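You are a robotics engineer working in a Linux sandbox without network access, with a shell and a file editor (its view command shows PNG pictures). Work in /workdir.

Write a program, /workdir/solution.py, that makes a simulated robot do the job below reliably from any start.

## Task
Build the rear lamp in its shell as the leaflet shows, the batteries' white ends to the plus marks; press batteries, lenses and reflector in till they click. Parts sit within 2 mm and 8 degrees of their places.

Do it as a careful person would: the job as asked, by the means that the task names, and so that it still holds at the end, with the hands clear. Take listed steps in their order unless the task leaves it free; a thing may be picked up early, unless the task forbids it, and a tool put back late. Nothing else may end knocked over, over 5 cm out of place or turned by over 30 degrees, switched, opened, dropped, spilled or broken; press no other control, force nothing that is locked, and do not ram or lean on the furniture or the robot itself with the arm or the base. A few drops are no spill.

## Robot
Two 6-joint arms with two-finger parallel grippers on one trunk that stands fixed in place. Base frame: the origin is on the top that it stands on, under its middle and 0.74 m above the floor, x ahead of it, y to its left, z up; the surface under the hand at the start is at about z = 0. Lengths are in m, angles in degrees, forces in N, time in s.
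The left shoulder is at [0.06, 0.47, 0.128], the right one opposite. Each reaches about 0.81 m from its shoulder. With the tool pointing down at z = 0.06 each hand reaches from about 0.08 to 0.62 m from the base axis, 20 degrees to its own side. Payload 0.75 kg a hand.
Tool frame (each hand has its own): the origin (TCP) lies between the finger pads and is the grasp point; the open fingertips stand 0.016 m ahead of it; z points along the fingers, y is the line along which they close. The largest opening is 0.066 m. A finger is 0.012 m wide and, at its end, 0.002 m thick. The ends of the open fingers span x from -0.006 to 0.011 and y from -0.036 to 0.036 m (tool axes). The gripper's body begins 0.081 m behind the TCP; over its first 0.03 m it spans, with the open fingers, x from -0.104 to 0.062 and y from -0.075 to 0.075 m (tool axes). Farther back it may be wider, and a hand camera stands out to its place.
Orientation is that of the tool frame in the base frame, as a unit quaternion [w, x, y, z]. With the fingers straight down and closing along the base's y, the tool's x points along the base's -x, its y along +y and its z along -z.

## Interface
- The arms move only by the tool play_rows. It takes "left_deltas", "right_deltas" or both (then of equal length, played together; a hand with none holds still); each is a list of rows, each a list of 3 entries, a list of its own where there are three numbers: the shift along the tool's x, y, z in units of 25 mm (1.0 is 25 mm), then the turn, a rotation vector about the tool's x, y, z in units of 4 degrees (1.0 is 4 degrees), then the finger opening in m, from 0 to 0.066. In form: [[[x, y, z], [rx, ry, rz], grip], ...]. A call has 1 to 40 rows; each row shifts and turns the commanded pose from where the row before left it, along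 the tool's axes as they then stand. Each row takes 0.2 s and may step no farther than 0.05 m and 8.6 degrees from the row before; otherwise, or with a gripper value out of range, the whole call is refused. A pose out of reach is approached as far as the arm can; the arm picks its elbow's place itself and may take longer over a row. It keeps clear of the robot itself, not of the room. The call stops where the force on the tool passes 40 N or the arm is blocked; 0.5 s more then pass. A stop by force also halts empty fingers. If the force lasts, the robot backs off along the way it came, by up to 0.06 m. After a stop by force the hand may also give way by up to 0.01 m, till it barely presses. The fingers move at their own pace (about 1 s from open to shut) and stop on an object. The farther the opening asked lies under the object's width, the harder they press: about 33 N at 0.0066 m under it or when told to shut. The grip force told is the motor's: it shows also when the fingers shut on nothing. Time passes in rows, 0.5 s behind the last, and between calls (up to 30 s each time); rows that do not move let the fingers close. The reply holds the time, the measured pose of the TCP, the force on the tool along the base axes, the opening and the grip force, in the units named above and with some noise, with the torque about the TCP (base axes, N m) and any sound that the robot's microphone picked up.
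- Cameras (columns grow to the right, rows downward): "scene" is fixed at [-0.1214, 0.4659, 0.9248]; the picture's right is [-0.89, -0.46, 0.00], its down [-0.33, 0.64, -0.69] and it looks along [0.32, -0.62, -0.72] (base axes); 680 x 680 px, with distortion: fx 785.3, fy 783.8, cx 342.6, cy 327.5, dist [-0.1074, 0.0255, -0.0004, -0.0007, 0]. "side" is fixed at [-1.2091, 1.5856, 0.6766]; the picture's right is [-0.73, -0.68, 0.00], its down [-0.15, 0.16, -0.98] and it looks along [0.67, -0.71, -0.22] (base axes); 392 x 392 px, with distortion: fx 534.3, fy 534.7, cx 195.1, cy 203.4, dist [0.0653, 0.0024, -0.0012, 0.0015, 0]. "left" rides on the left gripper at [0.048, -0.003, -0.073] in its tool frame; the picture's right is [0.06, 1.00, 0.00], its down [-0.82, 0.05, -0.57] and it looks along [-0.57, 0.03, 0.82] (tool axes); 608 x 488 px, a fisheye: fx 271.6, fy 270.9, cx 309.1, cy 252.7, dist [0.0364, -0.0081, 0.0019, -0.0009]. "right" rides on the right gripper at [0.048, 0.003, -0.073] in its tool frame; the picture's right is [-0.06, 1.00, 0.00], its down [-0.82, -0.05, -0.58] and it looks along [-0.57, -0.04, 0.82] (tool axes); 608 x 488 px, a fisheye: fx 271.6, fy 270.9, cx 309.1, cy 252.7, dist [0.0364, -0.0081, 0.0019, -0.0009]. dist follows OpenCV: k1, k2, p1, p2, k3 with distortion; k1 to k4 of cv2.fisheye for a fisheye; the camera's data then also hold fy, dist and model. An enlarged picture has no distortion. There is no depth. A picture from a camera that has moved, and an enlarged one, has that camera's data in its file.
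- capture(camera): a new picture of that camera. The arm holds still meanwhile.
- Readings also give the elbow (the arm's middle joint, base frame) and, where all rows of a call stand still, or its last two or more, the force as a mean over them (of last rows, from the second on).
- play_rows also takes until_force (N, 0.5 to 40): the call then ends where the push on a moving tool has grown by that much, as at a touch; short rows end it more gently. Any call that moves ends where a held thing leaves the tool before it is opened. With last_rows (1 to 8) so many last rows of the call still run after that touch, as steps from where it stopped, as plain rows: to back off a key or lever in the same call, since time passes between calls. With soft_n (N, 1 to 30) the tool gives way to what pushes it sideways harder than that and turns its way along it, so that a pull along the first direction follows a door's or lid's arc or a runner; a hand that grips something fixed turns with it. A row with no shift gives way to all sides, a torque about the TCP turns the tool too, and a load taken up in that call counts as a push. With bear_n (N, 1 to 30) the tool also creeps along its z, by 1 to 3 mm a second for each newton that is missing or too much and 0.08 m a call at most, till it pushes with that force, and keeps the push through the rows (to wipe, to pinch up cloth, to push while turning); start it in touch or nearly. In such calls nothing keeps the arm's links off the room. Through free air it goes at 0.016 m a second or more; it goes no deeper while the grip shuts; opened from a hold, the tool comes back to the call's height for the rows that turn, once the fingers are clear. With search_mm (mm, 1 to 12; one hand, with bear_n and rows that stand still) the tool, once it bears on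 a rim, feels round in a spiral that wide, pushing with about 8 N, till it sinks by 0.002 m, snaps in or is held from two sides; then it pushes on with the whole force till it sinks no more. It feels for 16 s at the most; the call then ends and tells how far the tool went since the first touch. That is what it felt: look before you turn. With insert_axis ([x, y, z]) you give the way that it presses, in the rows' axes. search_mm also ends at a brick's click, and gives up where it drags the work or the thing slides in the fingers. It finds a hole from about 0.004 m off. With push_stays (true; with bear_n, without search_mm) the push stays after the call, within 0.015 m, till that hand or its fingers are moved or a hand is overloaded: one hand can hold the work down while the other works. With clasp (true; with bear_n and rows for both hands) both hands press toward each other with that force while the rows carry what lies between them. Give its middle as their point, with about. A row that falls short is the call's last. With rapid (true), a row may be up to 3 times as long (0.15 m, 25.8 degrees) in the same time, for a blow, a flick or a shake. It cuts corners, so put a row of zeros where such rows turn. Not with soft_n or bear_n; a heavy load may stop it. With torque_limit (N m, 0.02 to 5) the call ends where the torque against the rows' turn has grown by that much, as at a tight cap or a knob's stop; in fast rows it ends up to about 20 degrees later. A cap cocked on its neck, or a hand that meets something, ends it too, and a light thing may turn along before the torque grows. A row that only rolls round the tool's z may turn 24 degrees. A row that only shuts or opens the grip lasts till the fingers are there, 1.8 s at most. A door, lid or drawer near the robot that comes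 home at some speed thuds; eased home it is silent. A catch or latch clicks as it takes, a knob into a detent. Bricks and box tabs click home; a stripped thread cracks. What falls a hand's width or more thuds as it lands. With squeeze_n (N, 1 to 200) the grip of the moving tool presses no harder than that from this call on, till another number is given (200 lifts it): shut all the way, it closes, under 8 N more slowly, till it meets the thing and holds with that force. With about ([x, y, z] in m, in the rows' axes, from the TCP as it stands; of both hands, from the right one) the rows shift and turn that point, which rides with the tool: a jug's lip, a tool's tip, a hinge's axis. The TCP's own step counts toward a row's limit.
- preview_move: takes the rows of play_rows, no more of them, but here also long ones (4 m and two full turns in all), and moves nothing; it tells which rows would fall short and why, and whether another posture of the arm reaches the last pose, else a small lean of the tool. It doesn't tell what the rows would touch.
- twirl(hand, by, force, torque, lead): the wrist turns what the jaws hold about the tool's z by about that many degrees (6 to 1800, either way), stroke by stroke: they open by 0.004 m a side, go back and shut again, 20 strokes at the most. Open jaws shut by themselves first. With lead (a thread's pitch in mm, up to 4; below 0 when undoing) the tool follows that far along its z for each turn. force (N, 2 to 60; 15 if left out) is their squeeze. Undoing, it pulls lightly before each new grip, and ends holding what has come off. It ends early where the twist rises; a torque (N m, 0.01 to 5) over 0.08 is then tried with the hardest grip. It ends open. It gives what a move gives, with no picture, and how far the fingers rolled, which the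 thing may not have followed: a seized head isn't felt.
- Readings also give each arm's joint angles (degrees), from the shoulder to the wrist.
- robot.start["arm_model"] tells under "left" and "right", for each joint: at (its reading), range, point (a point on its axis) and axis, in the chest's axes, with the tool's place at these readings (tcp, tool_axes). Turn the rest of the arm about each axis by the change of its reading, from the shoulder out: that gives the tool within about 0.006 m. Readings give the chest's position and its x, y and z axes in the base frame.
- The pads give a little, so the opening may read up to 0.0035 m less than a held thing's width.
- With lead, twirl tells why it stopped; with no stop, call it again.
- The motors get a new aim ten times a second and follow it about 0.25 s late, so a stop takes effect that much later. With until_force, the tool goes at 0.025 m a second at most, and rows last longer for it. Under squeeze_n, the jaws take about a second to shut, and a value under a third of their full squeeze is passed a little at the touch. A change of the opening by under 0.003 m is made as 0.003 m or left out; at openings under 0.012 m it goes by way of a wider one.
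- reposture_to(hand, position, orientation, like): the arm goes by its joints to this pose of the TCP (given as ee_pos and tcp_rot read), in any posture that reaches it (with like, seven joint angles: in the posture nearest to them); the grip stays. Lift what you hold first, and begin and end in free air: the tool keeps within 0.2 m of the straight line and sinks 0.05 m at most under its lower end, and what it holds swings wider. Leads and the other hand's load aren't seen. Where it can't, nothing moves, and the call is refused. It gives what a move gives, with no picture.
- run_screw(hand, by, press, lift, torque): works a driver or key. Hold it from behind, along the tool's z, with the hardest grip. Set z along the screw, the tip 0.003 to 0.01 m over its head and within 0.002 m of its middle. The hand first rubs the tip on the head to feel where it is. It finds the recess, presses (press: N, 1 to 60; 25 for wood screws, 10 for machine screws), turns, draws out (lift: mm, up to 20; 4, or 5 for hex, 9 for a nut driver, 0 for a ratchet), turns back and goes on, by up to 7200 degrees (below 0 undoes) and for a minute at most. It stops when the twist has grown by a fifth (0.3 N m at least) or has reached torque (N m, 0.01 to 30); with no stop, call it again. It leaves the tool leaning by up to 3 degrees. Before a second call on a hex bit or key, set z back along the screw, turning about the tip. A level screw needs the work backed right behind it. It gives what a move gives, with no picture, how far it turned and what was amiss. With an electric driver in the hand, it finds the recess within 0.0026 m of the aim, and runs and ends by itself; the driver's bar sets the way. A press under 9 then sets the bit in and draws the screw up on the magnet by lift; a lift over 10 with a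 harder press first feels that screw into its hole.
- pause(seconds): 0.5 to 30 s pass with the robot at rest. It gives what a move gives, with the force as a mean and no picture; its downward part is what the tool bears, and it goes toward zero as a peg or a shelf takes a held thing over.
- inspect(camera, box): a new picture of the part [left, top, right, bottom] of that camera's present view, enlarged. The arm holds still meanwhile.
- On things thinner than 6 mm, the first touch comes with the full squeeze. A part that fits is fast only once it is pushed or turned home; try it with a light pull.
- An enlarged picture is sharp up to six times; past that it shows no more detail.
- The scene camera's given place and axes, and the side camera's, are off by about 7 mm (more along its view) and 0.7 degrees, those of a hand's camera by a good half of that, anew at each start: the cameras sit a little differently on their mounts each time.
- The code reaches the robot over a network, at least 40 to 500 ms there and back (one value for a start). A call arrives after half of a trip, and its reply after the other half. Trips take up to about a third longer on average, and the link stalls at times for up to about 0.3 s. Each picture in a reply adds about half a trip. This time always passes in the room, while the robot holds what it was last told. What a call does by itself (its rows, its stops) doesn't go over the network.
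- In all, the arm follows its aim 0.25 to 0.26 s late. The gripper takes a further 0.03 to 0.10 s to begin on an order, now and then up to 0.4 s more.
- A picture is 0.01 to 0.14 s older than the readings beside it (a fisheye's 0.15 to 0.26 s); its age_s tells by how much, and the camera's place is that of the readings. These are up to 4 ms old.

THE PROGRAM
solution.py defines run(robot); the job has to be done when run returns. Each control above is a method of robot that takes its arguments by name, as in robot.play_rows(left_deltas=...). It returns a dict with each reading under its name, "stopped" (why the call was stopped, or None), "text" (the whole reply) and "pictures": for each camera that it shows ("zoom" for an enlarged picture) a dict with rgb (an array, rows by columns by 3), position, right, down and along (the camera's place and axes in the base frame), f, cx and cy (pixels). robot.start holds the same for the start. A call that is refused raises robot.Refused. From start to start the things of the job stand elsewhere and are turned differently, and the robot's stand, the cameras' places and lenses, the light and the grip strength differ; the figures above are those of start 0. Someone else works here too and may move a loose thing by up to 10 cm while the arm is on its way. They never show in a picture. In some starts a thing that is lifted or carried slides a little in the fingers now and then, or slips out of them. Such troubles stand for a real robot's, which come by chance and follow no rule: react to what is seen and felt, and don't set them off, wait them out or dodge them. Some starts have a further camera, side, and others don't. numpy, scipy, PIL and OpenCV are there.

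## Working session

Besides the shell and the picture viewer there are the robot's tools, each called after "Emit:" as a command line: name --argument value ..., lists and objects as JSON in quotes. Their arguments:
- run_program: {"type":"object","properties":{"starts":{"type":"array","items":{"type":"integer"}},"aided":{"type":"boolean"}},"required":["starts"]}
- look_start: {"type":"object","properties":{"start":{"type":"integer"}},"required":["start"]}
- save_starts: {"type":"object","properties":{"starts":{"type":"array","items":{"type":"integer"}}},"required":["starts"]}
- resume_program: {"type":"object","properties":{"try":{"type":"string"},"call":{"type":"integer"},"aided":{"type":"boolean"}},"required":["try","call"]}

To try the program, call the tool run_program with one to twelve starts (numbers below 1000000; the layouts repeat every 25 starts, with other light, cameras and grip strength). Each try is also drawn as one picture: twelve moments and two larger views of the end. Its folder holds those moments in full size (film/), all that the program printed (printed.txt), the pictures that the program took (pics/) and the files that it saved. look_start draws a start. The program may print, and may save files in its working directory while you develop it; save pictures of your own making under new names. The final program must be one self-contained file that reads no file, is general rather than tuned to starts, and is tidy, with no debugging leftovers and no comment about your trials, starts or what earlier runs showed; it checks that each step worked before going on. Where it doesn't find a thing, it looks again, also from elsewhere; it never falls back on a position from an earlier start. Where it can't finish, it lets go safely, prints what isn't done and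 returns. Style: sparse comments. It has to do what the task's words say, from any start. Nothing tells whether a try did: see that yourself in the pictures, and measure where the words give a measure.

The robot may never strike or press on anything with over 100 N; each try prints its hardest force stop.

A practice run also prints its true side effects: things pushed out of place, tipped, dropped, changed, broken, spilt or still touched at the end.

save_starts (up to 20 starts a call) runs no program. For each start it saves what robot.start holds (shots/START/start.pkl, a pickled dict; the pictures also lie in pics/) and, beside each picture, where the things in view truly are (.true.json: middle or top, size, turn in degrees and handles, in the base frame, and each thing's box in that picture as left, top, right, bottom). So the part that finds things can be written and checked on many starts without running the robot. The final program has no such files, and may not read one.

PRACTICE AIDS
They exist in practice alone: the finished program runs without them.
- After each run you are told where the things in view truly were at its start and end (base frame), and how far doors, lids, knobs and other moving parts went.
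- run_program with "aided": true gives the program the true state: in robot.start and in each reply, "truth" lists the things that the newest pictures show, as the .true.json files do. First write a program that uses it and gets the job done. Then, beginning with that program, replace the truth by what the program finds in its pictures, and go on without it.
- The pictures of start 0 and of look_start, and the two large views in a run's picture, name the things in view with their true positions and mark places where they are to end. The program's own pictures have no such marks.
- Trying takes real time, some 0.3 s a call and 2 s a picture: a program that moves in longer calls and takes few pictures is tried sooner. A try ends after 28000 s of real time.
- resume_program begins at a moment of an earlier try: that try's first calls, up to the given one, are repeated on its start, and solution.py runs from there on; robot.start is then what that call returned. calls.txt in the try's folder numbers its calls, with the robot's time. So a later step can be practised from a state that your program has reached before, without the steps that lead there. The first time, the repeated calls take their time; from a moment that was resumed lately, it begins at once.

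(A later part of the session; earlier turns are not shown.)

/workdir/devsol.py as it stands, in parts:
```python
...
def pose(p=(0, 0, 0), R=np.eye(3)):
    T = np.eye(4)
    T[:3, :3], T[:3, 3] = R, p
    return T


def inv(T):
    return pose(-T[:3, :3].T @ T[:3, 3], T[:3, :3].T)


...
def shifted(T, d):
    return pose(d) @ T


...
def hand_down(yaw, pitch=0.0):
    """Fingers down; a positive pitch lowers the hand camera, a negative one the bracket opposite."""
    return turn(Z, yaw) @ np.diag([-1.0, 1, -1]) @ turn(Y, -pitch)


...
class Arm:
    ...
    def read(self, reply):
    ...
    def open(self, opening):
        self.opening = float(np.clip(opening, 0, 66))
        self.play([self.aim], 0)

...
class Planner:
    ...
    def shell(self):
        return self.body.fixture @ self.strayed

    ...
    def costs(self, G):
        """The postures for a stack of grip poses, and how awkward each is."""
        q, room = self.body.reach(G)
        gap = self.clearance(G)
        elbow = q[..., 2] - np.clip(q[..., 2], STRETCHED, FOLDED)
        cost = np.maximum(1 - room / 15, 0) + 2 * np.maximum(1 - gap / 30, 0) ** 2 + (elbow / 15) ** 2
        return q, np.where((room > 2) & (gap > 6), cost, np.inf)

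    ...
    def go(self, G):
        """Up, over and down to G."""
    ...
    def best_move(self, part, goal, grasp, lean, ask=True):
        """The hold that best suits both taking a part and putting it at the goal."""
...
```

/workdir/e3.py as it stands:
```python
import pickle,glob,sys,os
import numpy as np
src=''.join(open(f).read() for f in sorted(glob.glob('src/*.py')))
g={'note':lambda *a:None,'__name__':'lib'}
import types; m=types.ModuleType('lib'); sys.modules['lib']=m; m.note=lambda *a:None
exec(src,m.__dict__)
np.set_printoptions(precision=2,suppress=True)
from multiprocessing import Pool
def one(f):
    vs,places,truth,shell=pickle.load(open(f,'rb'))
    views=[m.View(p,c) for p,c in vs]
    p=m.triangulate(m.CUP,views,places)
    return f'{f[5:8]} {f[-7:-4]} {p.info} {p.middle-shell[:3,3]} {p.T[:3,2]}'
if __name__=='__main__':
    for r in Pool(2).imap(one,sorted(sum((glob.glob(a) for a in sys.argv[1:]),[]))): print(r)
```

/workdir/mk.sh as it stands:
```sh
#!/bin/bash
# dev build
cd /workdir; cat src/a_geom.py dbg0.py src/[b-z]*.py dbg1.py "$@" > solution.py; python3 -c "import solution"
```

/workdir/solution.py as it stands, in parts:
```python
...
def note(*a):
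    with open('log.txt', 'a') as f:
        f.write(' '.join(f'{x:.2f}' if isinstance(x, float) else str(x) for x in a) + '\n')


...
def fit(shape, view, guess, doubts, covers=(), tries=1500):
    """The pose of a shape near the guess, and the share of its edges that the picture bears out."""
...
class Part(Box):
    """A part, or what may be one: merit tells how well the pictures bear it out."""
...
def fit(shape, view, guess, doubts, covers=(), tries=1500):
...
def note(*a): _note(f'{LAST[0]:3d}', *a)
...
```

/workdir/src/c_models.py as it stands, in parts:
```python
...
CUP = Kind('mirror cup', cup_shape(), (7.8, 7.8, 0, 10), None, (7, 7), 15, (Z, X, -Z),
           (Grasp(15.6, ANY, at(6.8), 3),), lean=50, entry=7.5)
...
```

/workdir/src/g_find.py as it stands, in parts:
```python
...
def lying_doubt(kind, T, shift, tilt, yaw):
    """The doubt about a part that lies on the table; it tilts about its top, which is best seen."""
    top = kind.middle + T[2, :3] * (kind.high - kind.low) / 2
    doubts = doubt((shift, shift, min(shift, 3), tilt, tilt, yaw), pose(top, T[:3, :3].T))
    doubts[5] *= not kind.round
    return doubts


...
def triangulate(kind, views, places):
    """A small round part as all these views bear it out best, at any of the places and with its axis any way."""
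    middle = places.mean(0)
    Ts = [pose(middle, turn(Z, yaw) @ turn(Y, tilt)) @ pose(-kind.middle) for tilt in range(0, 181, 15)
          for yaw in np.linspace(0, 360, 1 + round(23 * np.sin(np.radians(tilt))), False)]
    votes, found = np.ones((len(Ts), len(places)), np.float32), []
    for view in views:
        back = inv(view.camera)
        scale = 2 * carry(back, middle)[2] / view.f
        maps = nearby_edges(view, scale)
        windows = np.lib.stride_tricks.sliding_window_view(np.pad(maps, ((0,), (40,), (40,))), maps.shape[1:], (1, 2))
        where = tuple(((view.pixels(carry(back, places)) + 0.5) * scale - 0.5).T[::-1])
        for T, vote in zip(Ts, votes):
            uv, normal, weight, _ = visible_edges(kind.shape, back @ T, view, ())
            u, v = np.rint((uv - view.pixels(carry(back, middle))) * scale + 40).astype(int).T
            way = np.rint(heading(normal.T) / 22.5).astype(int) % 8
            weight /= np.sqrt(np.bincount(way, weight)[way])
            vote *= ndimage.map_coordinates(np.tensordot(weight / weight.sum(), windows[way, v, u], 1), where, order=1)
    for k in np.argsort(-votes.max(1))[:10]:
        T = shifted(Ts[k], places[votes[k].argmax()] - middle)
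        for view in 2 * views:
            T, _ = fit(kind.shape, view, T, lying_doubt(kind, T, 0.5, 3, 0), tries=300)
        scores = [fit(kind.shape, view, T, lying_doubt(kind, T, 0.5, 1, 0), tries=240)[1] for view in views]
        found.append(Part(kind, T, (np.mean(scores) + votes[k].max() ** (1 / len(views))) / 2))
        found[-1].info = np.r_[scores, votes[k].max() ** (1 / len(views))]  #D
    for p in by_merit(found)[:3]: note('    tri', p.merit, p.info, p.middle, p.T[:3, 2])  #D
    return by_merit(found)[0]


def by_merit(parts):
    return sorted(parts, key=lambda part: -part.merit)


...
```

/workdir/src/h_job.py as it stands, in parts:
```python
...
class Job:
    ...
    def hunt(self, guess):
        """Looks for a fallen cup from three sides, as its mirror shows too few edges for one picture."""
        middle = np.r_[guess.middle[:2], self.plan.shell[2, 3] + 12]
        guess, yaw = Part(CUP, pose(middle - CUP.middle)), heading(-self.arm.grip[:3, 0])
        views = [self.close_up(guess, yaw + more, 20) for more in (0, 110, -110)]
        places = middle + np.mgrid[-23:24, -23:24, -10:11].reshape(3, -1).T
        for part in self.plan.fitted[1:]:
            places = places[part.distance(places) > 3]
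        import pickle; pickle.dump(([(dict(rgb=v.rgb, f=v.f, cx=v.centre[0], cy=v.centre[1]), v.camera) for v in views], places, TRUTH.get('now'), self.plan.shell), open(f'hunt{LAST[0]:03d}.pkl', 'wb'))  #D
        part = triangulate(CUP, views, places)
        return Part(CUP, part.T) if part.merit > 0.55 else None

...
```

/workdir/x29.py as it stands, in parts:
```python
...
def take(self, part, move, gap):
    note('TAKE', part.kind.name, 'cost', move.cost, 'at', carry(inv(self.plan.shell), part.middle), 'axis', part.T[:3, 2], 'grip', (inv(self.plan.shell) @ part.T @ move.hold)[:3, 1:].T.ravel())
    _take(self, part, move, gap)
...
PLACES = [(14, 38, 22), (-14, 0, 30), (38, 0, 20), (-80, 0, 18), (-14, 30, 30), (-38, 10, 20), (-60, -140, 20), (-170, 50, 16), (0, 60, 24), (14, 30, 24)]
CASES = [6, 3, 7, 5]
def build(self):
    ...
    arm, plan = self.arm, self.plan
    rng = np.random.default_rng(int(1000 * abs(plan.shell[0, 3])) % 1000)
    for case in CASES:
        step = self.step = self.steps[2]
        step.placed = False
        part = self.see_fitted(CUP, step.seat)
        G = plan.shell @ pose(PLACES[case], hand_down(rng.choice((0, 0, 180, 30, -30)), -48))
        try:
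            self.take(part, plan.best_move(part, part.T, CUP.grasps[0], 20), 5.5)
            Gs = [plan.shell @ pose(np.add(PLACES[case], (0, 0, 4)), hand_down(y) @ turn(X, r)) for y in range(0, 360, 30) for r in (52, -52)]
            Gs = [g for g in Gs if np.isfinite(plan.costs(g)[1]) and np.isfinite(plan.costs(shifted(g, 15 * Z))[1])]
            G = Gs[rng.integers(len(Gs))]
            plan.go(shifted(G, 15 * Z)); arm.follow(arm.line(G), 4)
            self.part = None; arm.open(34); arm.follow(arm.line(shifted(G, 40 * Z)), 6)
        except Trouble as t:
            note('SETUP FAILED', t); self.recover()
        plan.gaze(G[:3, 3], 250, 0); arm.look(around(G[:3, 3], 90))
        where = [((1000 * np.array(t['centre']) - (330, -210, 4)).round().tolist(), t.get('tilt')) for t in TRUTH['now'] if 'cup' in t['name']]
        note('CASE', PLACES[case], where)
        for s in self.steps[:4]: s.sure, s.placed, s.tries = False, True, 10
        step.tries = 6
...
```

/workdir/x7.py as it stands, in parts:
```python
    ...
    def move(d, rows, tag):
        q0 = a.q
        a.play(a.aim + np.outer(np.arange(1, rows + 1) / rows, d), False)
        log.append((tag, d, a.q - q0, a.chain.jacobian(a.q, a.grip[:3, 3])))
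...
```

```bash
cd /workdir; grep "CASE\|TAKE\|SETUP\|TROUBLE\|tri " runs/096_start276/log.txt | awk '/tri/{if(p==$1)next;p=$1}1' | cut -c1-130;  grep "saw mirror" runs/096_start276/log.txt | tail -24 | cut -c1-100
```

```text
 26 TAKE mirror cup cost 0.12 at [13.45 22.13 14.52] axis [-0.02  0.    1.  ] grip [ 0.97  0.26  0.02  0.02  0.   -1.   13.47 22.1
 28 CASE (-60, -140, 20) [([14.0, -22.0, 15.0], 0), ([-55.0, -147.0, 5.0], 0)]
 37 TROUBLE mirror cup did not seat
 42     tri 0.38 [0.22 0.3  0.15 0.55] [ 340.8  -171.83   14.61] [ 0.02 -0.88 -0.48]
 53 TAKE mirror cup cost 0.39 at [ -56.1  -147.4     3.49] axis [0.01 0.   1.  ] grip [  -0.97    0.26    0.01   -0.05   -0.17   -
 67 TAKE mirror cup cost 0.05 at [13.18 22.55 14.67] axis [-0.01  0.    1.  ] grip [ 0.97  0.26  0.01  0.01  0.   -1.   13.19 22.5
 69 CASE (-80, 0, 18) [([14.0, -21.0, 15.0], 0), ([-73.0, 2.0, 5.0], 0)]
 78 TROUBLE mirror cup did not seat
 83     tri 0.39 [0.23 0.28 0.19 0.55] [ 340.52 -172.33   14.63] [ 0.01 -0.91 -0.42]
 94 TAKE mirror cup cost 0.01 at [-73.66   1.07   3.92] axis [-0.01 -0.    1.  ] grip [  0.26  -0.97  -0.     0.01   0.01  -1.   -
108 TAKE mirror cup cost 0.08 at [13.58 22.52 14.78] axis [-0.01 -0.    1.  ] grip [-0.97  0.26 -0.01  0.01  0.01 -1.   13.59 22.5
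110 CASE (-170, 50, 16) [([14.0, -21.0, 14.0], 0), ([-165.0, 49.0, 25.0], 4)]
119 TROUBLE mirror cup did not seat
124     tri 0.38 [0.19 0.26 0.24 0.54] [ 340.23 -169.22   17.1 ] [-0.43 -0.28 -0.86]
141 TAKE mirror cup cost 0.19 at [-165.47   48.39   23.86] axis [-0.08  0.    1.  ] grip [   0.04   -1.      0.      0.08   -0.   
155 TAKE mirror cup cost 0.09 at [12.82 22.27 14.67] axis [-0.01 -0.    1.  ] grip [-0.97  0.26 -0.01  0.01  0.01 -1.   12.83 22.2
157 CASE (-38, 10, 20) [([13.0, -22.0, 15.0], 0), ([-39.0, 7.0, 7.0], 90)]
166 TROUBLE mirror cup did not seat
171     tri 0.40 [0.27 0.18 0.4  0.52] [ 340.61 -166.17   15.59] [-0.    1.    0.06]
187     tri 0.45 [0.35 0.21 0.23 0.63] [ 341.98 -234.15   13.14] [-0.12 -0.02  0.99]
191     tri 0.42 [0.22 0.28 0.26 0.58] [ 340.7  -233.34   12.46] [ 0.21 -0.49  0.85]
196     tri 0.38 [0.18 0.29 0.18 0.55] [ 342.47 -170.23   14.71] [ 0.02 -0.65 -0.76]
200     tri 0.48 [0.14 0.57 0.54 0.54] [ 312.17 -262.1     9.65] [-0.   -1.   -0.05]
205     tri 0.63 [0.75 0.64 0.57 0.61] [ 288.78 -205.89   12.83] [-1.  0. -0.]
205 TAKE mirror cup cost 5.65 at [-39.67   6.41   6.54] axis [-1.  0. -0.] grip [ -0.     1.     0.     0.71   0.01  -0.71 -39.35 
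 50   saw mirror cup [ 273.35 -358.84    7.05] 0.36
 50   saw mirror cup [ 213.86 -339.53    7.8 ] 0.22
 50   saw mirror cup [ 215.95 -369.43    7.11] 0.21
 50   saw mirror cup [ 260.29 -369.05    7.01] 0.18
 50   saw mirror cup [ 196.05 -408.49    8.12] 0.16
 50   saw mirror cup [199.87 -14.25   7.06] 0.15
 93   saw mirror cup [ 253.36 -210.8     7.35] 0.44
 93   saw mirror cup [ 259.21 -340.07    7.18] 0.27
 93   saw mirror cup [ 313.98 -286.4     6.87] 0.24
 93   saw mirror cup [ 216.13 -368.38    6.74] 0.23
 93   saw mirror cup [ 259.56 -369.35    6.96] 0.22
 93   saw mirror cup [ 215.91 -339.37    7.4 ] 0.21
136   saw mirror cup [ 166.49 -156.68    8.22] 0.32
136   saw mirror cup [ 259.36 -340.09    7.48] 0.23
136   saw mirror cup [ 215.67 -338.33    7.4 ] 0.22
136   saw mirror cup [ 182.41 -191.7     8.61] 0.18
136   saw mirror cup [ 364.84 -137.32    7.8 ] 0.17
136   saw mirror cup [ 384.71 -183.12    7.34] 0.16
181   saw mirror cup [ 259.04 -339.81    7.57] 0.25
181   saw mirror cup [ 259.97 -370.      6.73] 0.24
181   saw mirror cup [ 291.6  -206.99    9.23] 0.19
181   saw mirror cup [ 365.51 -136.93    9.03] 0.19
181   saw mirror cup [ 182.77 -191.87    8.2 ] 0.17
181   saw mirror cup [ 217.4  -342.14    9.16] 0.14
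```

```bash
cd /workdir && python3 - <<'P'
s=open('x29.py').read()
old=s[s.index("            self.take(part, plan.best_move"):s.index("            plan.go(shifted(G, 15 * Z))")]
new='''            move = plan.best_move(part, part.T, CUP.grasps[0], 20)
            holds = [pose(6.8 * Z, hand_down(y, p)) for y in range(0, 360, 15) for p in (35, -35)]
            holds = [h for h in holds if abs((inv(plan.shell) @ part.T @ h)[0, 1]) > 0.9]
            move.hold = min(holds, key=lambda h: plan.costs(part.T @ h)[1])
            self.take(part, move, 5.5)
            Gs = [plan.shell @ pose(np.add(PLACES[case], (0, 0, 0)), hand_down(y, p)) for y in range(0, 360, 30) for p in (42, 35, -35, -42)]
            Gs = [g for g in Gs if np.isfinite(plan.costs(g)[1]) and np.isfinite(plan.costs(shifted(g, 15 * Z))[1]) and (g @ self.held)[2, 2] < 0.45]
            G = Gs[rng.integers(len(Gs))]
'''
s=s.replace(old,new)
s=s.replace("CASES = [6, 3, 7, 5]","PLACES += [(-70, -90, 16), (70, 120, 16), (-60, 60, 16)]\nCASES = [10, 11, 12, 4]")
open('x29.py','w').write(s)
P
./mk.sh x29.py
```

```text
(no output)
```

Emit:
resume_program --try "092_start276" --call 278 --aided true

```text
start 276: the program ran to its end; ended at 2534 s after 667 calls; force stops 0; side effects: none; picture: runs/097_start276/film.png
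truly, at the start (base frame, m): circuit board middle [0.19, -0.066, 0.01], turned -119.0 degrees; mirror cup middle [0.458, -0.4, 0.009], turned 3.0 degrees; mirror cup middle [0.389, -0.328, 0.009], turned 46.0 degrees; lamp button middle [0.367, -0.384, 0.01], turned 140.0 degrees; battery middle [0.334, -0.344, 0.009], turned -82.0 degrees; side lens middle [0.36, 0.001, 0.006], turned 90.0 degrees; battery middle [0.249, -0.269, 0.009], turned -81.0 degrees; side lens middle [0.264, -0.064, 0.007], turned 0.0 degrees; lamp lens middle [0.19, -0.161, 0.015], turned -168.0 degrees; reflector middle [0.301, -0.459, 0.013], turned 100.0 degrees; new jockey wheel middle [0.238, 0.355, 0.015], turned -90.0 degrees; lamp shell middle [0.33, -0.21, 0.012], turned -90.0 degrees; cage plate middle [0.44, 0.222, 0.014], turned -90.0 degrees; new jockey wheel middle [0.238, 0.27, 0.015], turned -90.0 degrees; leaflet middle [0.629, 0.25, 0.133], turned -90.0 degrees; leaflet middle [0.614, -0.245, 0.133], turned -95.0 degrees
truly, at the end (base frame, m): circuit board middle [0.343, -0.211, 0.018], turned -90.0 degrees; mirror cup middle [0.343, -0.233, 0.019], turned 143.0 degrees; mirror cup middle [0.394, -0.09, 0.011], turned -86.0 degrees; lamp button middle [0.343, -0.211, 0.027], turned -119.0 degrees; battery middle [0.316, -0.186, 0.016], turned -90.0 degrees; side lens middle [0.36, 0.001, 0.006], turned 90.0 degrees; battery middle [0.316, -0.235, 0.016], turned -90.0 degrees; side lens middle [0.264, -0.064, 0.007], turned 0.0 degrees; lamp lens middle [0.19, -0.161, 0.015], turned -168.0 degrees; reflector middle [0.301, -0.459, 0.013], turned 100.0 degrees; lamp shell middle [0.33, -0.21, 0.012], turned -90.0 degrees; leaflet middle [0.614, -0.245, 0.133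], turned -95.0 degrees; scrap tray middle [0.295, 0.082, 0.011], turned -90.0 degrees; worn jockey wheel middle [0.47, 0.053, 0.003], turned -90.0 degrees; new jockey wheel middle [0.238, 0.355, 0.015], turned -90.0 degrees; cage plate middle [0.44, 0.222, 0.014], turned -90.0 degrees
CASE (-70, -90, 16) [([14.0, -21.0, 15.0], 0), ([-61.0, -88.0, 7.0], 90)] views 127 left 0
CASE (70, 120, 16) [([13.0, -23.0, 15.0], 0), ([64.0, 120.0, 7.0], 90)] views 123 left 2
Stopped: the mirror cup is not to be found. Not fitted: mirror cup, button.
```

```bash
cd /workdir; grep "CASE\|TAKE\|SETUP\|TROUBLE\|tri " runs/097_start276/log.txt | awk '/tri/{if(p==$1)next;p=$1}1' | cut -c1-130;  grep "saw mirror" runs/097_start276/log.txt | tail -24 | cut -c1-100
```

```text
 26 TAKE mirror cup cost 0.12 at [13.37 22.18 14.68] axis [-0.02 -0.    1.  ] grip [-0.97  0.26 -0.01 -0.14 -0.55 -0.82 13.34 22.1
 28 CASE (-70, -90, 16) [([14.0, -21.0, 15.0], 0), ([-61.0, -88.0, 7.0], 90)]
 37 TROUBLE mirror cup did not seat
 42     tri 0.39 [0.22 0.28 0.24 0.54] [ 343.11 -170.13   16.06] [ 0.05 -0.82 -0.58]
 59     tri 0.45 [0.27 0.21 0.28 0.64] [ 341.41 -235.63   13.14] [0.35 0.39 0.85]
 63     tri 0.42 [0.17 0.29 0.3  0.6 ] [ 341.74 -234.01   13.82] [ 0.08 -0.5   0.86]
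 67     tri 0.50 [0.18 0.72 0.33 0.58] [ 341.87 -168.32   14.63] [0.   1.   0.01]
 72     tri 0.44 [0.21 0.22 0.3  0.64] [ 314.23 -255.84   10.56] [ 0.   -1.   -0.05]
 76     tri 0.44 [0.5  0.23 0.19 0.58] [ 315.12 -206.49   10.8 ] [ 1.   -0.   -0.03]
 80     tri 0.41 [0.24 0.32 0.32 0.53] [ 313.95 -169.56    9.42] [-0.    1.   -0.02]
 96     tri 0.39 [0.14 0.3  0.21 0.56] [ 387.14 -188.28    9.57] [ 1.   -0.    0.01]
100     tri 0.31 [0.1  0.1  0.33 0.44] [ 385.91 -243.95   10.18] [0.91 0.01 0.42]
103     tri 0.27 [0.22 0.24 0.12 0.35] [ 187.51 -251.56   13.35] [ 0.94  0.   -0.35]
107     tri 0.37 [0.14 0.16 0.3  0.55] [ 390.92 -187.34    8.08] [-0.96 -0.11  0.27]
111     tri 0.32 [0.22 0.2  0.24 0.41] [300.06 -38.41   8.41] [-1.   -0.   -0.02]
115     tri 0.43 [0.43 0.27 0.45 0.47] [353.96 230.97   9.82] [ 0.   -0.62 -0.78]
131     tri 0.40 [0.15 0.19 0.36 0.56] [ 387.01 -184.08   12.19] [ 0.98 -0.    0.19]
135     tri 0.31 [0.1  0.09 0.33 0.44] [ 386.09 -244.04   10.14] [0.91 0.   0.42]
139     tri 0.37 [0.33 0.19 0.15 0.52] [ 386.68 -182.09   10.43] [ 0.95 -0.01  0.32]
143     tri 0.60 [0.47 0.49 0.64 0.67] [ 265.93 -300.93   12.35] [ 1.   -0.    0.01]
143 TAKE mirror cup cost 6.44 at [-62.47 -89.01   5.41] axis [ 1.   -0.    0.01] grip [  0.    -1.    -0.    -0.64   0.    -0.77 -
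157 TAKE mirror cup cost 0.16 at [13.41 21.64 14.22] axis [-0.02 -0.01  1.  ] grip [-0.97  0.26 -0.02 -0.13 -0.55 -0.83 13.37 21.6
159 CASE (70, 120, 16) [([13.0, -23.0, 15.0], 0), ([64.0, 120.0, 7.0], 90)]
168 TROUBLE mirror cup did not seat
173     tri 0.39 [0.37 0.18 0.19 0.53] [ 338.18 -171.09   20.58] [-0.06  0.98  0.2 ]
190     tri 0.46 [0.42 0.2  0.22 0.63] [ 343.33 -235.25   13.47] [ 0.11  0.08 -0.99]
194     tri 0.42 [0.26 0.27 0.27 0.58] [ 340.85 -235.08   13.45] [ 0.22 -0.4   0.89]
198     tri 0.47 [0.23 0.7  0.3  0.54] [ 341.16 -170.65   15.02] [-0.   -1.   -0.02]
203     tri 0.44 [0.16 0.38 0.23 0.63] [ 312.63 -255.48    9.16] [-0.06 -0.99  0.14]
207     tri 0.44 [0.24 0.47 0.26 0.56] [ 315.43 -217.01   26.64] [0. 1. 0.]
211     tri 0.40 [0.19 0.49 0.19 0.52] [ 319.32 -172.08   10.14] [ 0.87 -0.02  0.5 ]
227     tri 0.39 [0.13 0.3  0.26 0.55] [ 387.77 -187.93    9.43] [ 1.   -0.    0.03]
231     tri 0.33 [0.17 0.35 0.16 0.43] [ 385.56 -242.6     7.9 ] [ 0.   -1.    0.04]
235     tri 0.37 [0.33 0.18 0.16 0.52] [ 386.95 -181.93   10.27] [ 0.95 -0.    0.32]
239     tri 0.51 [0.44 0.27 0.44 0.63] [393.16 -93.48  13.67] [-1.   -0.   -0.05]
243     tri 0.33 [0.12 0.34 0.19 0.43] [302.25 -35.09   9.63] [-0.   -0.99  0.17]
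247     tri 0.33 [0.15 0.38 0.16 0.42] [317.43 -91.12   8.05] [-0.    1.   -0.02]
263     tri 0.39 [0.13 0.29 0.24 0.55] [ 387.78 -188.05    9.4 ] [ 1.   -0.    0.03]
267     tri 0.32 [0.17 0.35 0.16 0.41] [ 385.35 -242.65    8.07] [ 0.   -1.    0.04]
271     tri 0.37 [0.34 0.18 0.17 0.51] [ 386.76 -181.99   10.22] [ 0.95 -0.01  0.32]
274     tri 0.26 [0.09 0.35 0.19 0.3 ] [ 181.26 -230.88    9.84] [ 0.97 -0.01  0.23]
278     tri 0.32 [0.13 0.19 0.1  0.49] [ 390.28 -239.89   10.18] [-0.86  0.13  0.49]
282     tri 0.49 [0.28 0.36 0.41 0.64] [393.   -93.3   13.71] [-1.   -0.   -0.02]
127   saw mirror cup [ 390.22 -176.28   12.21] 0.48
127   saw mirror cup [ 387.33 -244.04   11.15] 0.45
127   saw mirror cup [ 390.22 -198.32   12.36] 0.42
127   saw mirror cup [ 265.82 -302.88   12.08] 0.35
127   saw mirror cup [319.39 -91.43  13.31] 0.33
127   saw mirror cup [ 50.67 -10.24  12.8 ] 0.32
183   saw mirror cup [ 259.48 -339.51    7.5 ] 0.26
183   saw mirror cup [ 260.72 -368.65    6.48] 0.26
183   saw mirror cup [ 214.93 -338.61    9.01] 0.23
183   saw mirror cup [ 314.61 -285.06    7.6 ] 0.19
183   saw mirror cup [ 196.2  -408.27    8.8 ] 0.16
183   saw mirror cup [395.99 -94.56   8.17] 0.16
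223   saw mirror cup [ 390.18 -176.18   12.34] 0.48
223   saw mirror cup [ 389.9  -244.42   11.21] 0.45
223   saw mirror cup [ 390.17 -198.14   12.6 ] 0.40
223   saw mirror cup [393.61 -96.37  12.46] 0.35
223   saw mirror cup [300.25 -40.62  14.  ] 0.33
223   saw mirror cup [318.1  -85.68  14.11] 0.33
259   saw mirror cup [ 390.   -176.09   12.23] 0.48
259   saw mirror cup [ 389.97 -244.47   11.21] 0.43
259   saw mirror cup [ 389.99 -198.15   12.4 ] 0.41
259   saw mirror cup [ 195.22 -252.51   12.35] 0.41
259   saw mirror cup [ 390.   -232.79   13.91] 0.33
259   saw mirror cup [393.4  -95.39  13.15] 0.33
```

```bash
cd /workdir && python3 - <<'P'
s=open('src/g_find.py').read()
s=s.replace("found[-1].info = np.r_[scores, votes[k].max() ** (1 / len(views))]  #D","found[-1].info = np.r_[scores, votes[k].max() ** (1 / len(views)), np.percentile(votes.max(0), (50, 90)) ** (1 / 3), np.median(votes[:, votes[k].argmax()]) ** (1 / 3)]  #D")
open('src/g_find.py','w').write(s)
s=open('e3.py').read()
s=s.replace("return f'{f[5:8]}","return f'{p.merit:.2f} {f[5:8]}").replace(" {p.T[:3,2]}'","'").replace("{p.middle-shell[:3,3]}","{(p.middle-shell[:3,3]).round()}")
open('e3.py','w').write(s)
P
time OMP_NUM_THREADS=1 python3 e3.py 'runs/09[1367]*/hunt*.pkl' | sort -r | head -40
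```

```text
0.77 093 051 [0.77 0.77 0.71 0.8  0.39 0.51 0.63] [24. 40. 16.]
0.66 091 028 [0.5  0.59 0.52 0.78 0.45 0.52 0.5 ] [21. 30. 16.]
0.63 096 202 [0.75 0.64 0.57 0.61 0.38 0.45 0.4 ] [-40.   7.   7.]
0.60 097 140 [0.47 0.49 0.64 0.67 0.09 0.24 0.38] [-63. -89.   6.]
0.60 091 038 [0.54 0.55 0.48 0.68 0.13 0.3  0.41] [-88.   6.   7.]
0.51 097 236 [0.44 0.27 0.44 0.63 0.06 0.22 0.35] [ 65. 119.   7.]
0.50 097 064 [0.18 0.72 0.33 0.58 0.35 0.43 0.41] [13. 44.  8.]
0.49 097 279 [0.28 0.36 0.41 0.64 0.06 0.22 0.38] [ 64. 119.   7.]
0.48 096 197 [0.14 0.57 0.54 0.54 0.35 0.43 0.38] [-16. -50.   3.]
0.47 097 195 [0.23 0.7  0.3  0.54 0.34 0.42 0.39] [13. 41.  8.]
0.46 097 187 [0.42 0.2  0.22 0.63 0.36 0.47 0.52] [ 15. -23.   7.]
0.45 097 056 [0.27 0.21 0.28 0.64 0.36 0.45 0.46] [ 13. -24.   7.]
0.45 096 184 [0.35 0.21 0.23 0.63 0.36 0.46 0.51] [ 14. -22.   7.]
0.44 097 204 [0.24 0.47 0.26 0.56 0.36 0.44 0.38] [-13.  -5.  20.]
0.44 097 200 [0.16 0.38 0.23 0.63 0.39 0.47 0.41] [-16. -43.   3.]
0.44 097 073 [0.5  0.23 0.19 0.58 0.36 0.44 0.41] [-14.   6.   4.]
0.44 097 069 [0.21 0.22 0.3  0.64 0.38 0.46 0.42] [-14. -44.   4.]
0.43 097 112 [0.43 0.27 0.45 0.47 0.21 0.35 0.24] [ 25. 443.   3.]
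0.42 097 191 [0.26 0.27 0.27 0.58 0.35 0.44 0.42] [ 12. -23.   7.]
0.42 097 060 [0.17 0.29 0.3  0.6  0.36 0.44 0.43] [ 13. -22.   7.]
0.42 096 188 [0.22 0.28 0.26 0.58 0.35 0.44 0.41] [ 12. -21.   6.]
0.41 097 077 [0.24 0.32 0.32 0.53 0.35 0.43 0.39] [-15.  43.   3.]
0.40 097 208 [0.19 0.49 0.19 0.52 0.35 0.42 0.35] [-9. 40.  4.]
0.40 097 128 [0.15 0.19 0.36 0.56 0.17 0.31 0.3 ] [58. 28.  6.]
0.40 096 168 [0.27 0.18 0.4  0.52 0.36 0.43 0.36] [12. 46.  9.]
0.39 097 260 [0.13 0.29 0.24 0.55 0.17 0.3  0.3 ] [59. 24.  3.]
0.39 097 224 [0.13 0.3  0.26 0.55 0.17 0.3  0.3 ] [59. 24.  3.]
0.39 097 170 [0.37 0.18 0.19 0.53 0.36 0.43 0.36] [10. 41. 14.]
0.39 097 093 [0.14 0.3  0.21 0.56 0.17 0.31 0.3 ] [59. 24.  3.]
0.39 097 039 [0.22 0.28 0.24 0.54 0.36 0.43 0.35] [14. 42. 10.]
0.39 096 080 [0.23 0.28 0.19 0.55 0.36 0.43 0.34] [12. 40.  8.]
0.38 096 193 [0.18 0.29 0.18 0.55 0.34 0.42 0.4 ] [14. 42.  8.]
0.38 096 121 [0.19 0.26 0.24 0.54 0.36 0.43 0.36] [12. 43. 11.]
0.38 096 039 [0.22 0.3  0.15 0.55 0.36 0.43 0.34] [12. 41.  8.]
0.37 097 268 [0.34 0.18 0.17 0.51 0.15 0.29 0.28] [58. 30.  4.]
0.37 097 232 [0.33 0.18 0.16 0.52 0.15 0.29 0.28] [58. 30.  4.]
0.37 097 136 [0.33 0.19 0.15 0.52 0.15 0.29 0.29] [58. 30.  4.]
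0.37 097 104 [0.14 0.16 0.3  0.55 0.18 0.3  0.31] [62. 25.  2.]
0.33 097 244 [0.15 0.38 0.16 0.42 0.11 0.26 0.23] [-11. 121.   2.]
0.33 097 240 [0.12 0.34 0.19 0.43 0.14 0.26 0.23] [-26. 177.   3.]
real	2m3.311s
user	3m43.943s
sys	0m13.546s
```

```bash
cd /workdir && python3 - <<'P'
s=open('src/g_find.py').read()
old=s[s.index("    for k in np.argsort(-votes.max(1))[:10]:"):s.index("def by_merit")]
new='''    votes **= 1 / len(views)
    clutter = np.median(votes.max(0))
    for k in np.argsort(-votes.max(1))[:10]:
        T = shifted(Ts[k], places[votes[k].argmax()] - middle)
        for view in 2 * views:
            T, _ = fit(kind.shape, view, T, lying_doubt(kind, T, 0.5, 3, 0), tries=300)
        scores = [fit(kind.shape, view, T, lying_doubt(kind, T, 0.5, 1, 0), tries=240)[1] for view in views]
        found.append(Part(kind, T, (np.mean(scores) + votes[k].max()) / 2 - 0.3 * clutter))
        found[-1].info = np.r_[scores, votes[k].max(), clutter]  #D
    for p in by_merit(found)[:1]: note('    tri', p.merit, p.info, p.middle, p.T[:3, 2])  #D
    return by_merit(found)[0]


'''
s=s.replace(old,new)
open('src/g_find.py','w').write(s)
s=open('src/h_job.py').read()
s=s.replace("part.merit > 0.55 else None","part.merit > 0.44 else None")
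open('src/h_job.py','w').write(s)
P
OMP_NUM_THREADS=1 python3 e3.py 'runs/09[1457]*/hunt*.pkl' | sort -r | head -12; ./final.sh; cp solution.py old/final7.py; mkdir -p old/src_1935 && cp src/*.py old/src_1935/; diff old/final6.py old/final7.py
```

```text
0.65 095 064 [0.75 0.74 0.72 0.78 0.37] [ 5. 58. 16.]
0.57 097 140 [0.47 0.49 0.64 0.67 0.09] [-63. -89.   6.]
0.56 091 038 [0.54 0.55 0.48 0.68 0.13] [-88.   6.   7.]
0.52 091 028 [0.5  0.59 0.52 0.78 0.45] [21. 30. 16.]
0.49 097 236 [0.44 0.27 0.44 0.63 0.06] [ 65. 119.   7.]
0.48 097 279 [0.28 0.36 0.41 0.64 0.06] [ 64. 119.   7.]
0.39 097 064 [0.18 0.72 0.33 0.58 0.35] [13. 44.  8.]
0.38 095 055 [0.28 0.35 0.37 0.65 0.38] [ 13. -44.   9.]
0.37 097 195 [0.23 0.7  0.3  0.54 0.34] [13. 41.  8.]
0.37 095 180 [0.22 0.44 0.19 0.63 0.3 ] [ 12. -22.   7.]
0.37 095 142 [0.56 0.26 0.22 0.61 0.36] [13. 44.  8.]
0.37 094 089 [0.47 0.25 0.46 0.48 0.23] [-18. 444.   3.]
once: ['run', '__post_init__']
unused triangulate {'vote'}
lines 1949 longest 130 over130 0
142c142
<         self.step, self.parts, self.rods, self.domes, self.solids = step, [], [], [], []
---
>         self.step, self.parts, self.rods, self.domes, self.rings, self.solids = step, [], [], [], [], []
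199a200,202
>         # Seen edge on, rings fall onto one line, which must not outweigh the rest.
>         for z, r, weight in self.rings:
>             rims.circle((0, 0, z), r, np.interp(abs(unit(eye - z * Z)[2]), (0.1, 0.4), (0.15, weight)))
414,415c417
<     for z, r, weight in ((10, 7.8, 1), (10, 6.94, 1), (0, 7.8, 0.35), (2.2, 2.75, 1.8), (0, 2.75, 0.3)):
<         s.circle((0, 0, z), r, weight)
---
>     s.rings += (10, 7.8, 1), (10, 6.94, 1), (0, 7.8, 0.35), (2.2, 2.75, 1.8), (0, 2.75, 0.3)
557a560
> OVER_CUPS = 16.5  # how far above its seat the lens's edge meets the cups' rims
1299a1303,1341
> def nearby_edges(view, scale):
>     """For each of eight directions, how plain an edge across it is near each point of the shrunk picture."""
>     maps = []
>     for c, s in (turn(Z, 22.5 * k)[:2, 0] for k in range(8)):
>         across, along = (norm(a * view.slopes[0] + b * view.slopes[1], axis=2) for a, b in ((c, s), (-s, c)))
>         clean = cv2.resize(np.maximum(across - 1.5 * along - 0.004, 0), None, fx=scale, fy=scale, interpolation=cv2.INTER_AREA)
>         maps.append(cv2.GaussianBlur(cv2.dilate(clean / (clean + 0.015), np.ones((3, 3))), (0, 0), 0.8))
>     return np.array(maps)
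> 
> 
> def triangulate(kind, views, places):
>     """A small round part as all these views bear it out best, at any of the places and with its axis any way."""
>     middle = places.mean(0)
>     Ts = [pose(middle, turn(Z, yaw) @ turn(Y, tilt)) @ pose(-kind.middle) for tilt in range(0, 181, 15)
>           for yaw in np.linspace(0, 360, 1 + round(23 * np.sin(np.radians(tilt))), False)]
>     votes, found = np.ones((len(Ts), len(places)), np.float32), []
>     for view in views:
>         back = inv(view.camera)
>         scale = 2 * carry(back, middle)[2] / view.f
>         maps = nearby_edges(view, scale)
>         windows = np.lib.stride_tricks.sliding_window_view(np.pad(maps, ((0,), (40,), (40,))), maps.shape[1:], (1, 2))
>         where = tuple(((view.pixels(carry(back, places)) + 0.5) * scale - 0.5).T[::-1])
>         for T, vote in zip(Ts, votes):
>             uv, normal, weight, _ = visible_edges(kind.shape, back @ T, view, ())
>             u, v = np.rint((uv - view.pixels(carry(back, middle))) * scale + 40).astype(int).T
>             way = np.rint(heading(normal.T) / 22.5).astype(int) % 8
>             weight /= np.sqrt(np.bincount(way, weight)[way])
>             vote *= ndimage.map_coordinates(np.tensordot(weight / weight.sum(), windows[way, v, u], 1), where, order=1)
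>     votes **= 1 / len(views)
>     clutter = np.median(votes.max(0))
>     for k in np.argsort(-votes.max(1))[:10]:
>         T = shifted(Ts[k], places[votes[k].argmax()] - middle)
>         for view in 2 * views:
>             T, _ = fit(kind.shape, view, T, lying_doubt(kind, T, 0.5, 3, 0), tries=300)
>         scores = [fit(kind.shape, view, T, lying_doubt(kind, T, 0.5, 1, 0), tries=240)[1] for view in views]
>         found.append(Part(kind, T, (np.mean(scores) + votes[k].max()) / 2 - 0.3 * clutter))
>     return by_merit(found)[0]
> 
> 
1457c1499
<     def examine(self, guess, thorough):
---
>     def examine(self, guess):
1462c1504
<             found = [ways for strength, ways in self.scan(view, kind, thorough)
---
>             found = [ways for strength, ways in self.scan(view, kind, kind is not CUP)
1480a1523,1533
>     def hunt(self, guess):
>         """Looks for a fallen cup from three sides, as its mirror shows too few edges for one picture."""
>         middle = np.r_[guess.middle[:2], self.plan.shell[2, 3] + 12]
>         guess, yaw = Part(CUP, pose(middle - CUP.middle)), heading(-self.arm.grip[:3, 0])
>         views = [self.close_up(guess, yaw + more, 20) for more in (0, 110, -110)]
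>         places = middle + np.mgrid[-23:24, -23:24, -10:11].reshape(3, -1).T
>         for part in self.plan.fitted[1:]:
>             places = places[part.distance(places) > 3]
>         part = triangulate(CUP, views, places)
>         return Part(CUP, part.T) if part.merit > 0.44 else None
> 
1501c1554,1557
<             for guess in by_merit(p for p in plan.loose if p.kind is kind and (p.merit > 0.2 or search > 1)):
---
>             guesses = by_merit(p for p in plan.loose if p.kind is kind and (p.merit > 0.2 or search > 1))
>             if kind is CUP and search == 1:
>                 guesses += [Part(CUP, plan.shell @ pose(place)) for place in product((20, -20), (-45, 0, 45), (7,))]
>             for guess in guesses:
1503c1559,1561
<                 part = self.examine(guess, search > 1 or kind is not CUP)
---
>                 part = self.examine(guess)
>                 if not part and kind is CUP and (search > 1 or guess.merit >= 1):
>                     part = self.hunt(guess)
1709a1768,1780
>     def approach(self, goal):
>         """Lowers the held part to the first rim that it must pass, and starts anew if it is off its line there."""
>         arm, kind = self.arm, self.part.kind
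>         gates, ways = ((kind.entry + 1, 1.1),), self.shell[:3, :2]
>         if kind is LENS:
>             gates, ways = ((OVER_CUPS + 2, 0.7), (OVER_CUPS - 1, 1.1)), ways[:, :1]
>         for attempt in range(3 * len(gates)):
>             if attempt:
>                 arm.follow(arm.line(shifted(goal, (gates[0][0] + 9) * Z)), 4)
>             if all(self.lower(goal, height, 7) > height + 1 or norm(apart(arm.grip, goal)[:3] @ ways) < width
>                    for height, width in gates):
>                 return
> 
1715,1718c1786
<             for again in kind is not LENS, kind is not LENS, False:
<                 if self.lower(goal, kind.entry + 1, 7) > kind.entry + 2 or norm(apart(arm.grip, goal)[:2]) < 1.1 or not again:
<                     break
<                 arm.follow(arm.line(shifted(goal, (kind.entry + 10) * Z)), 4)
---
>             self.approach(goal)
1832a1901,1902
>                 elif kind in (CUP, BUTTON):
>                     self.plan.loose.append(Part(kind, self.plan.shell @ seat))
```

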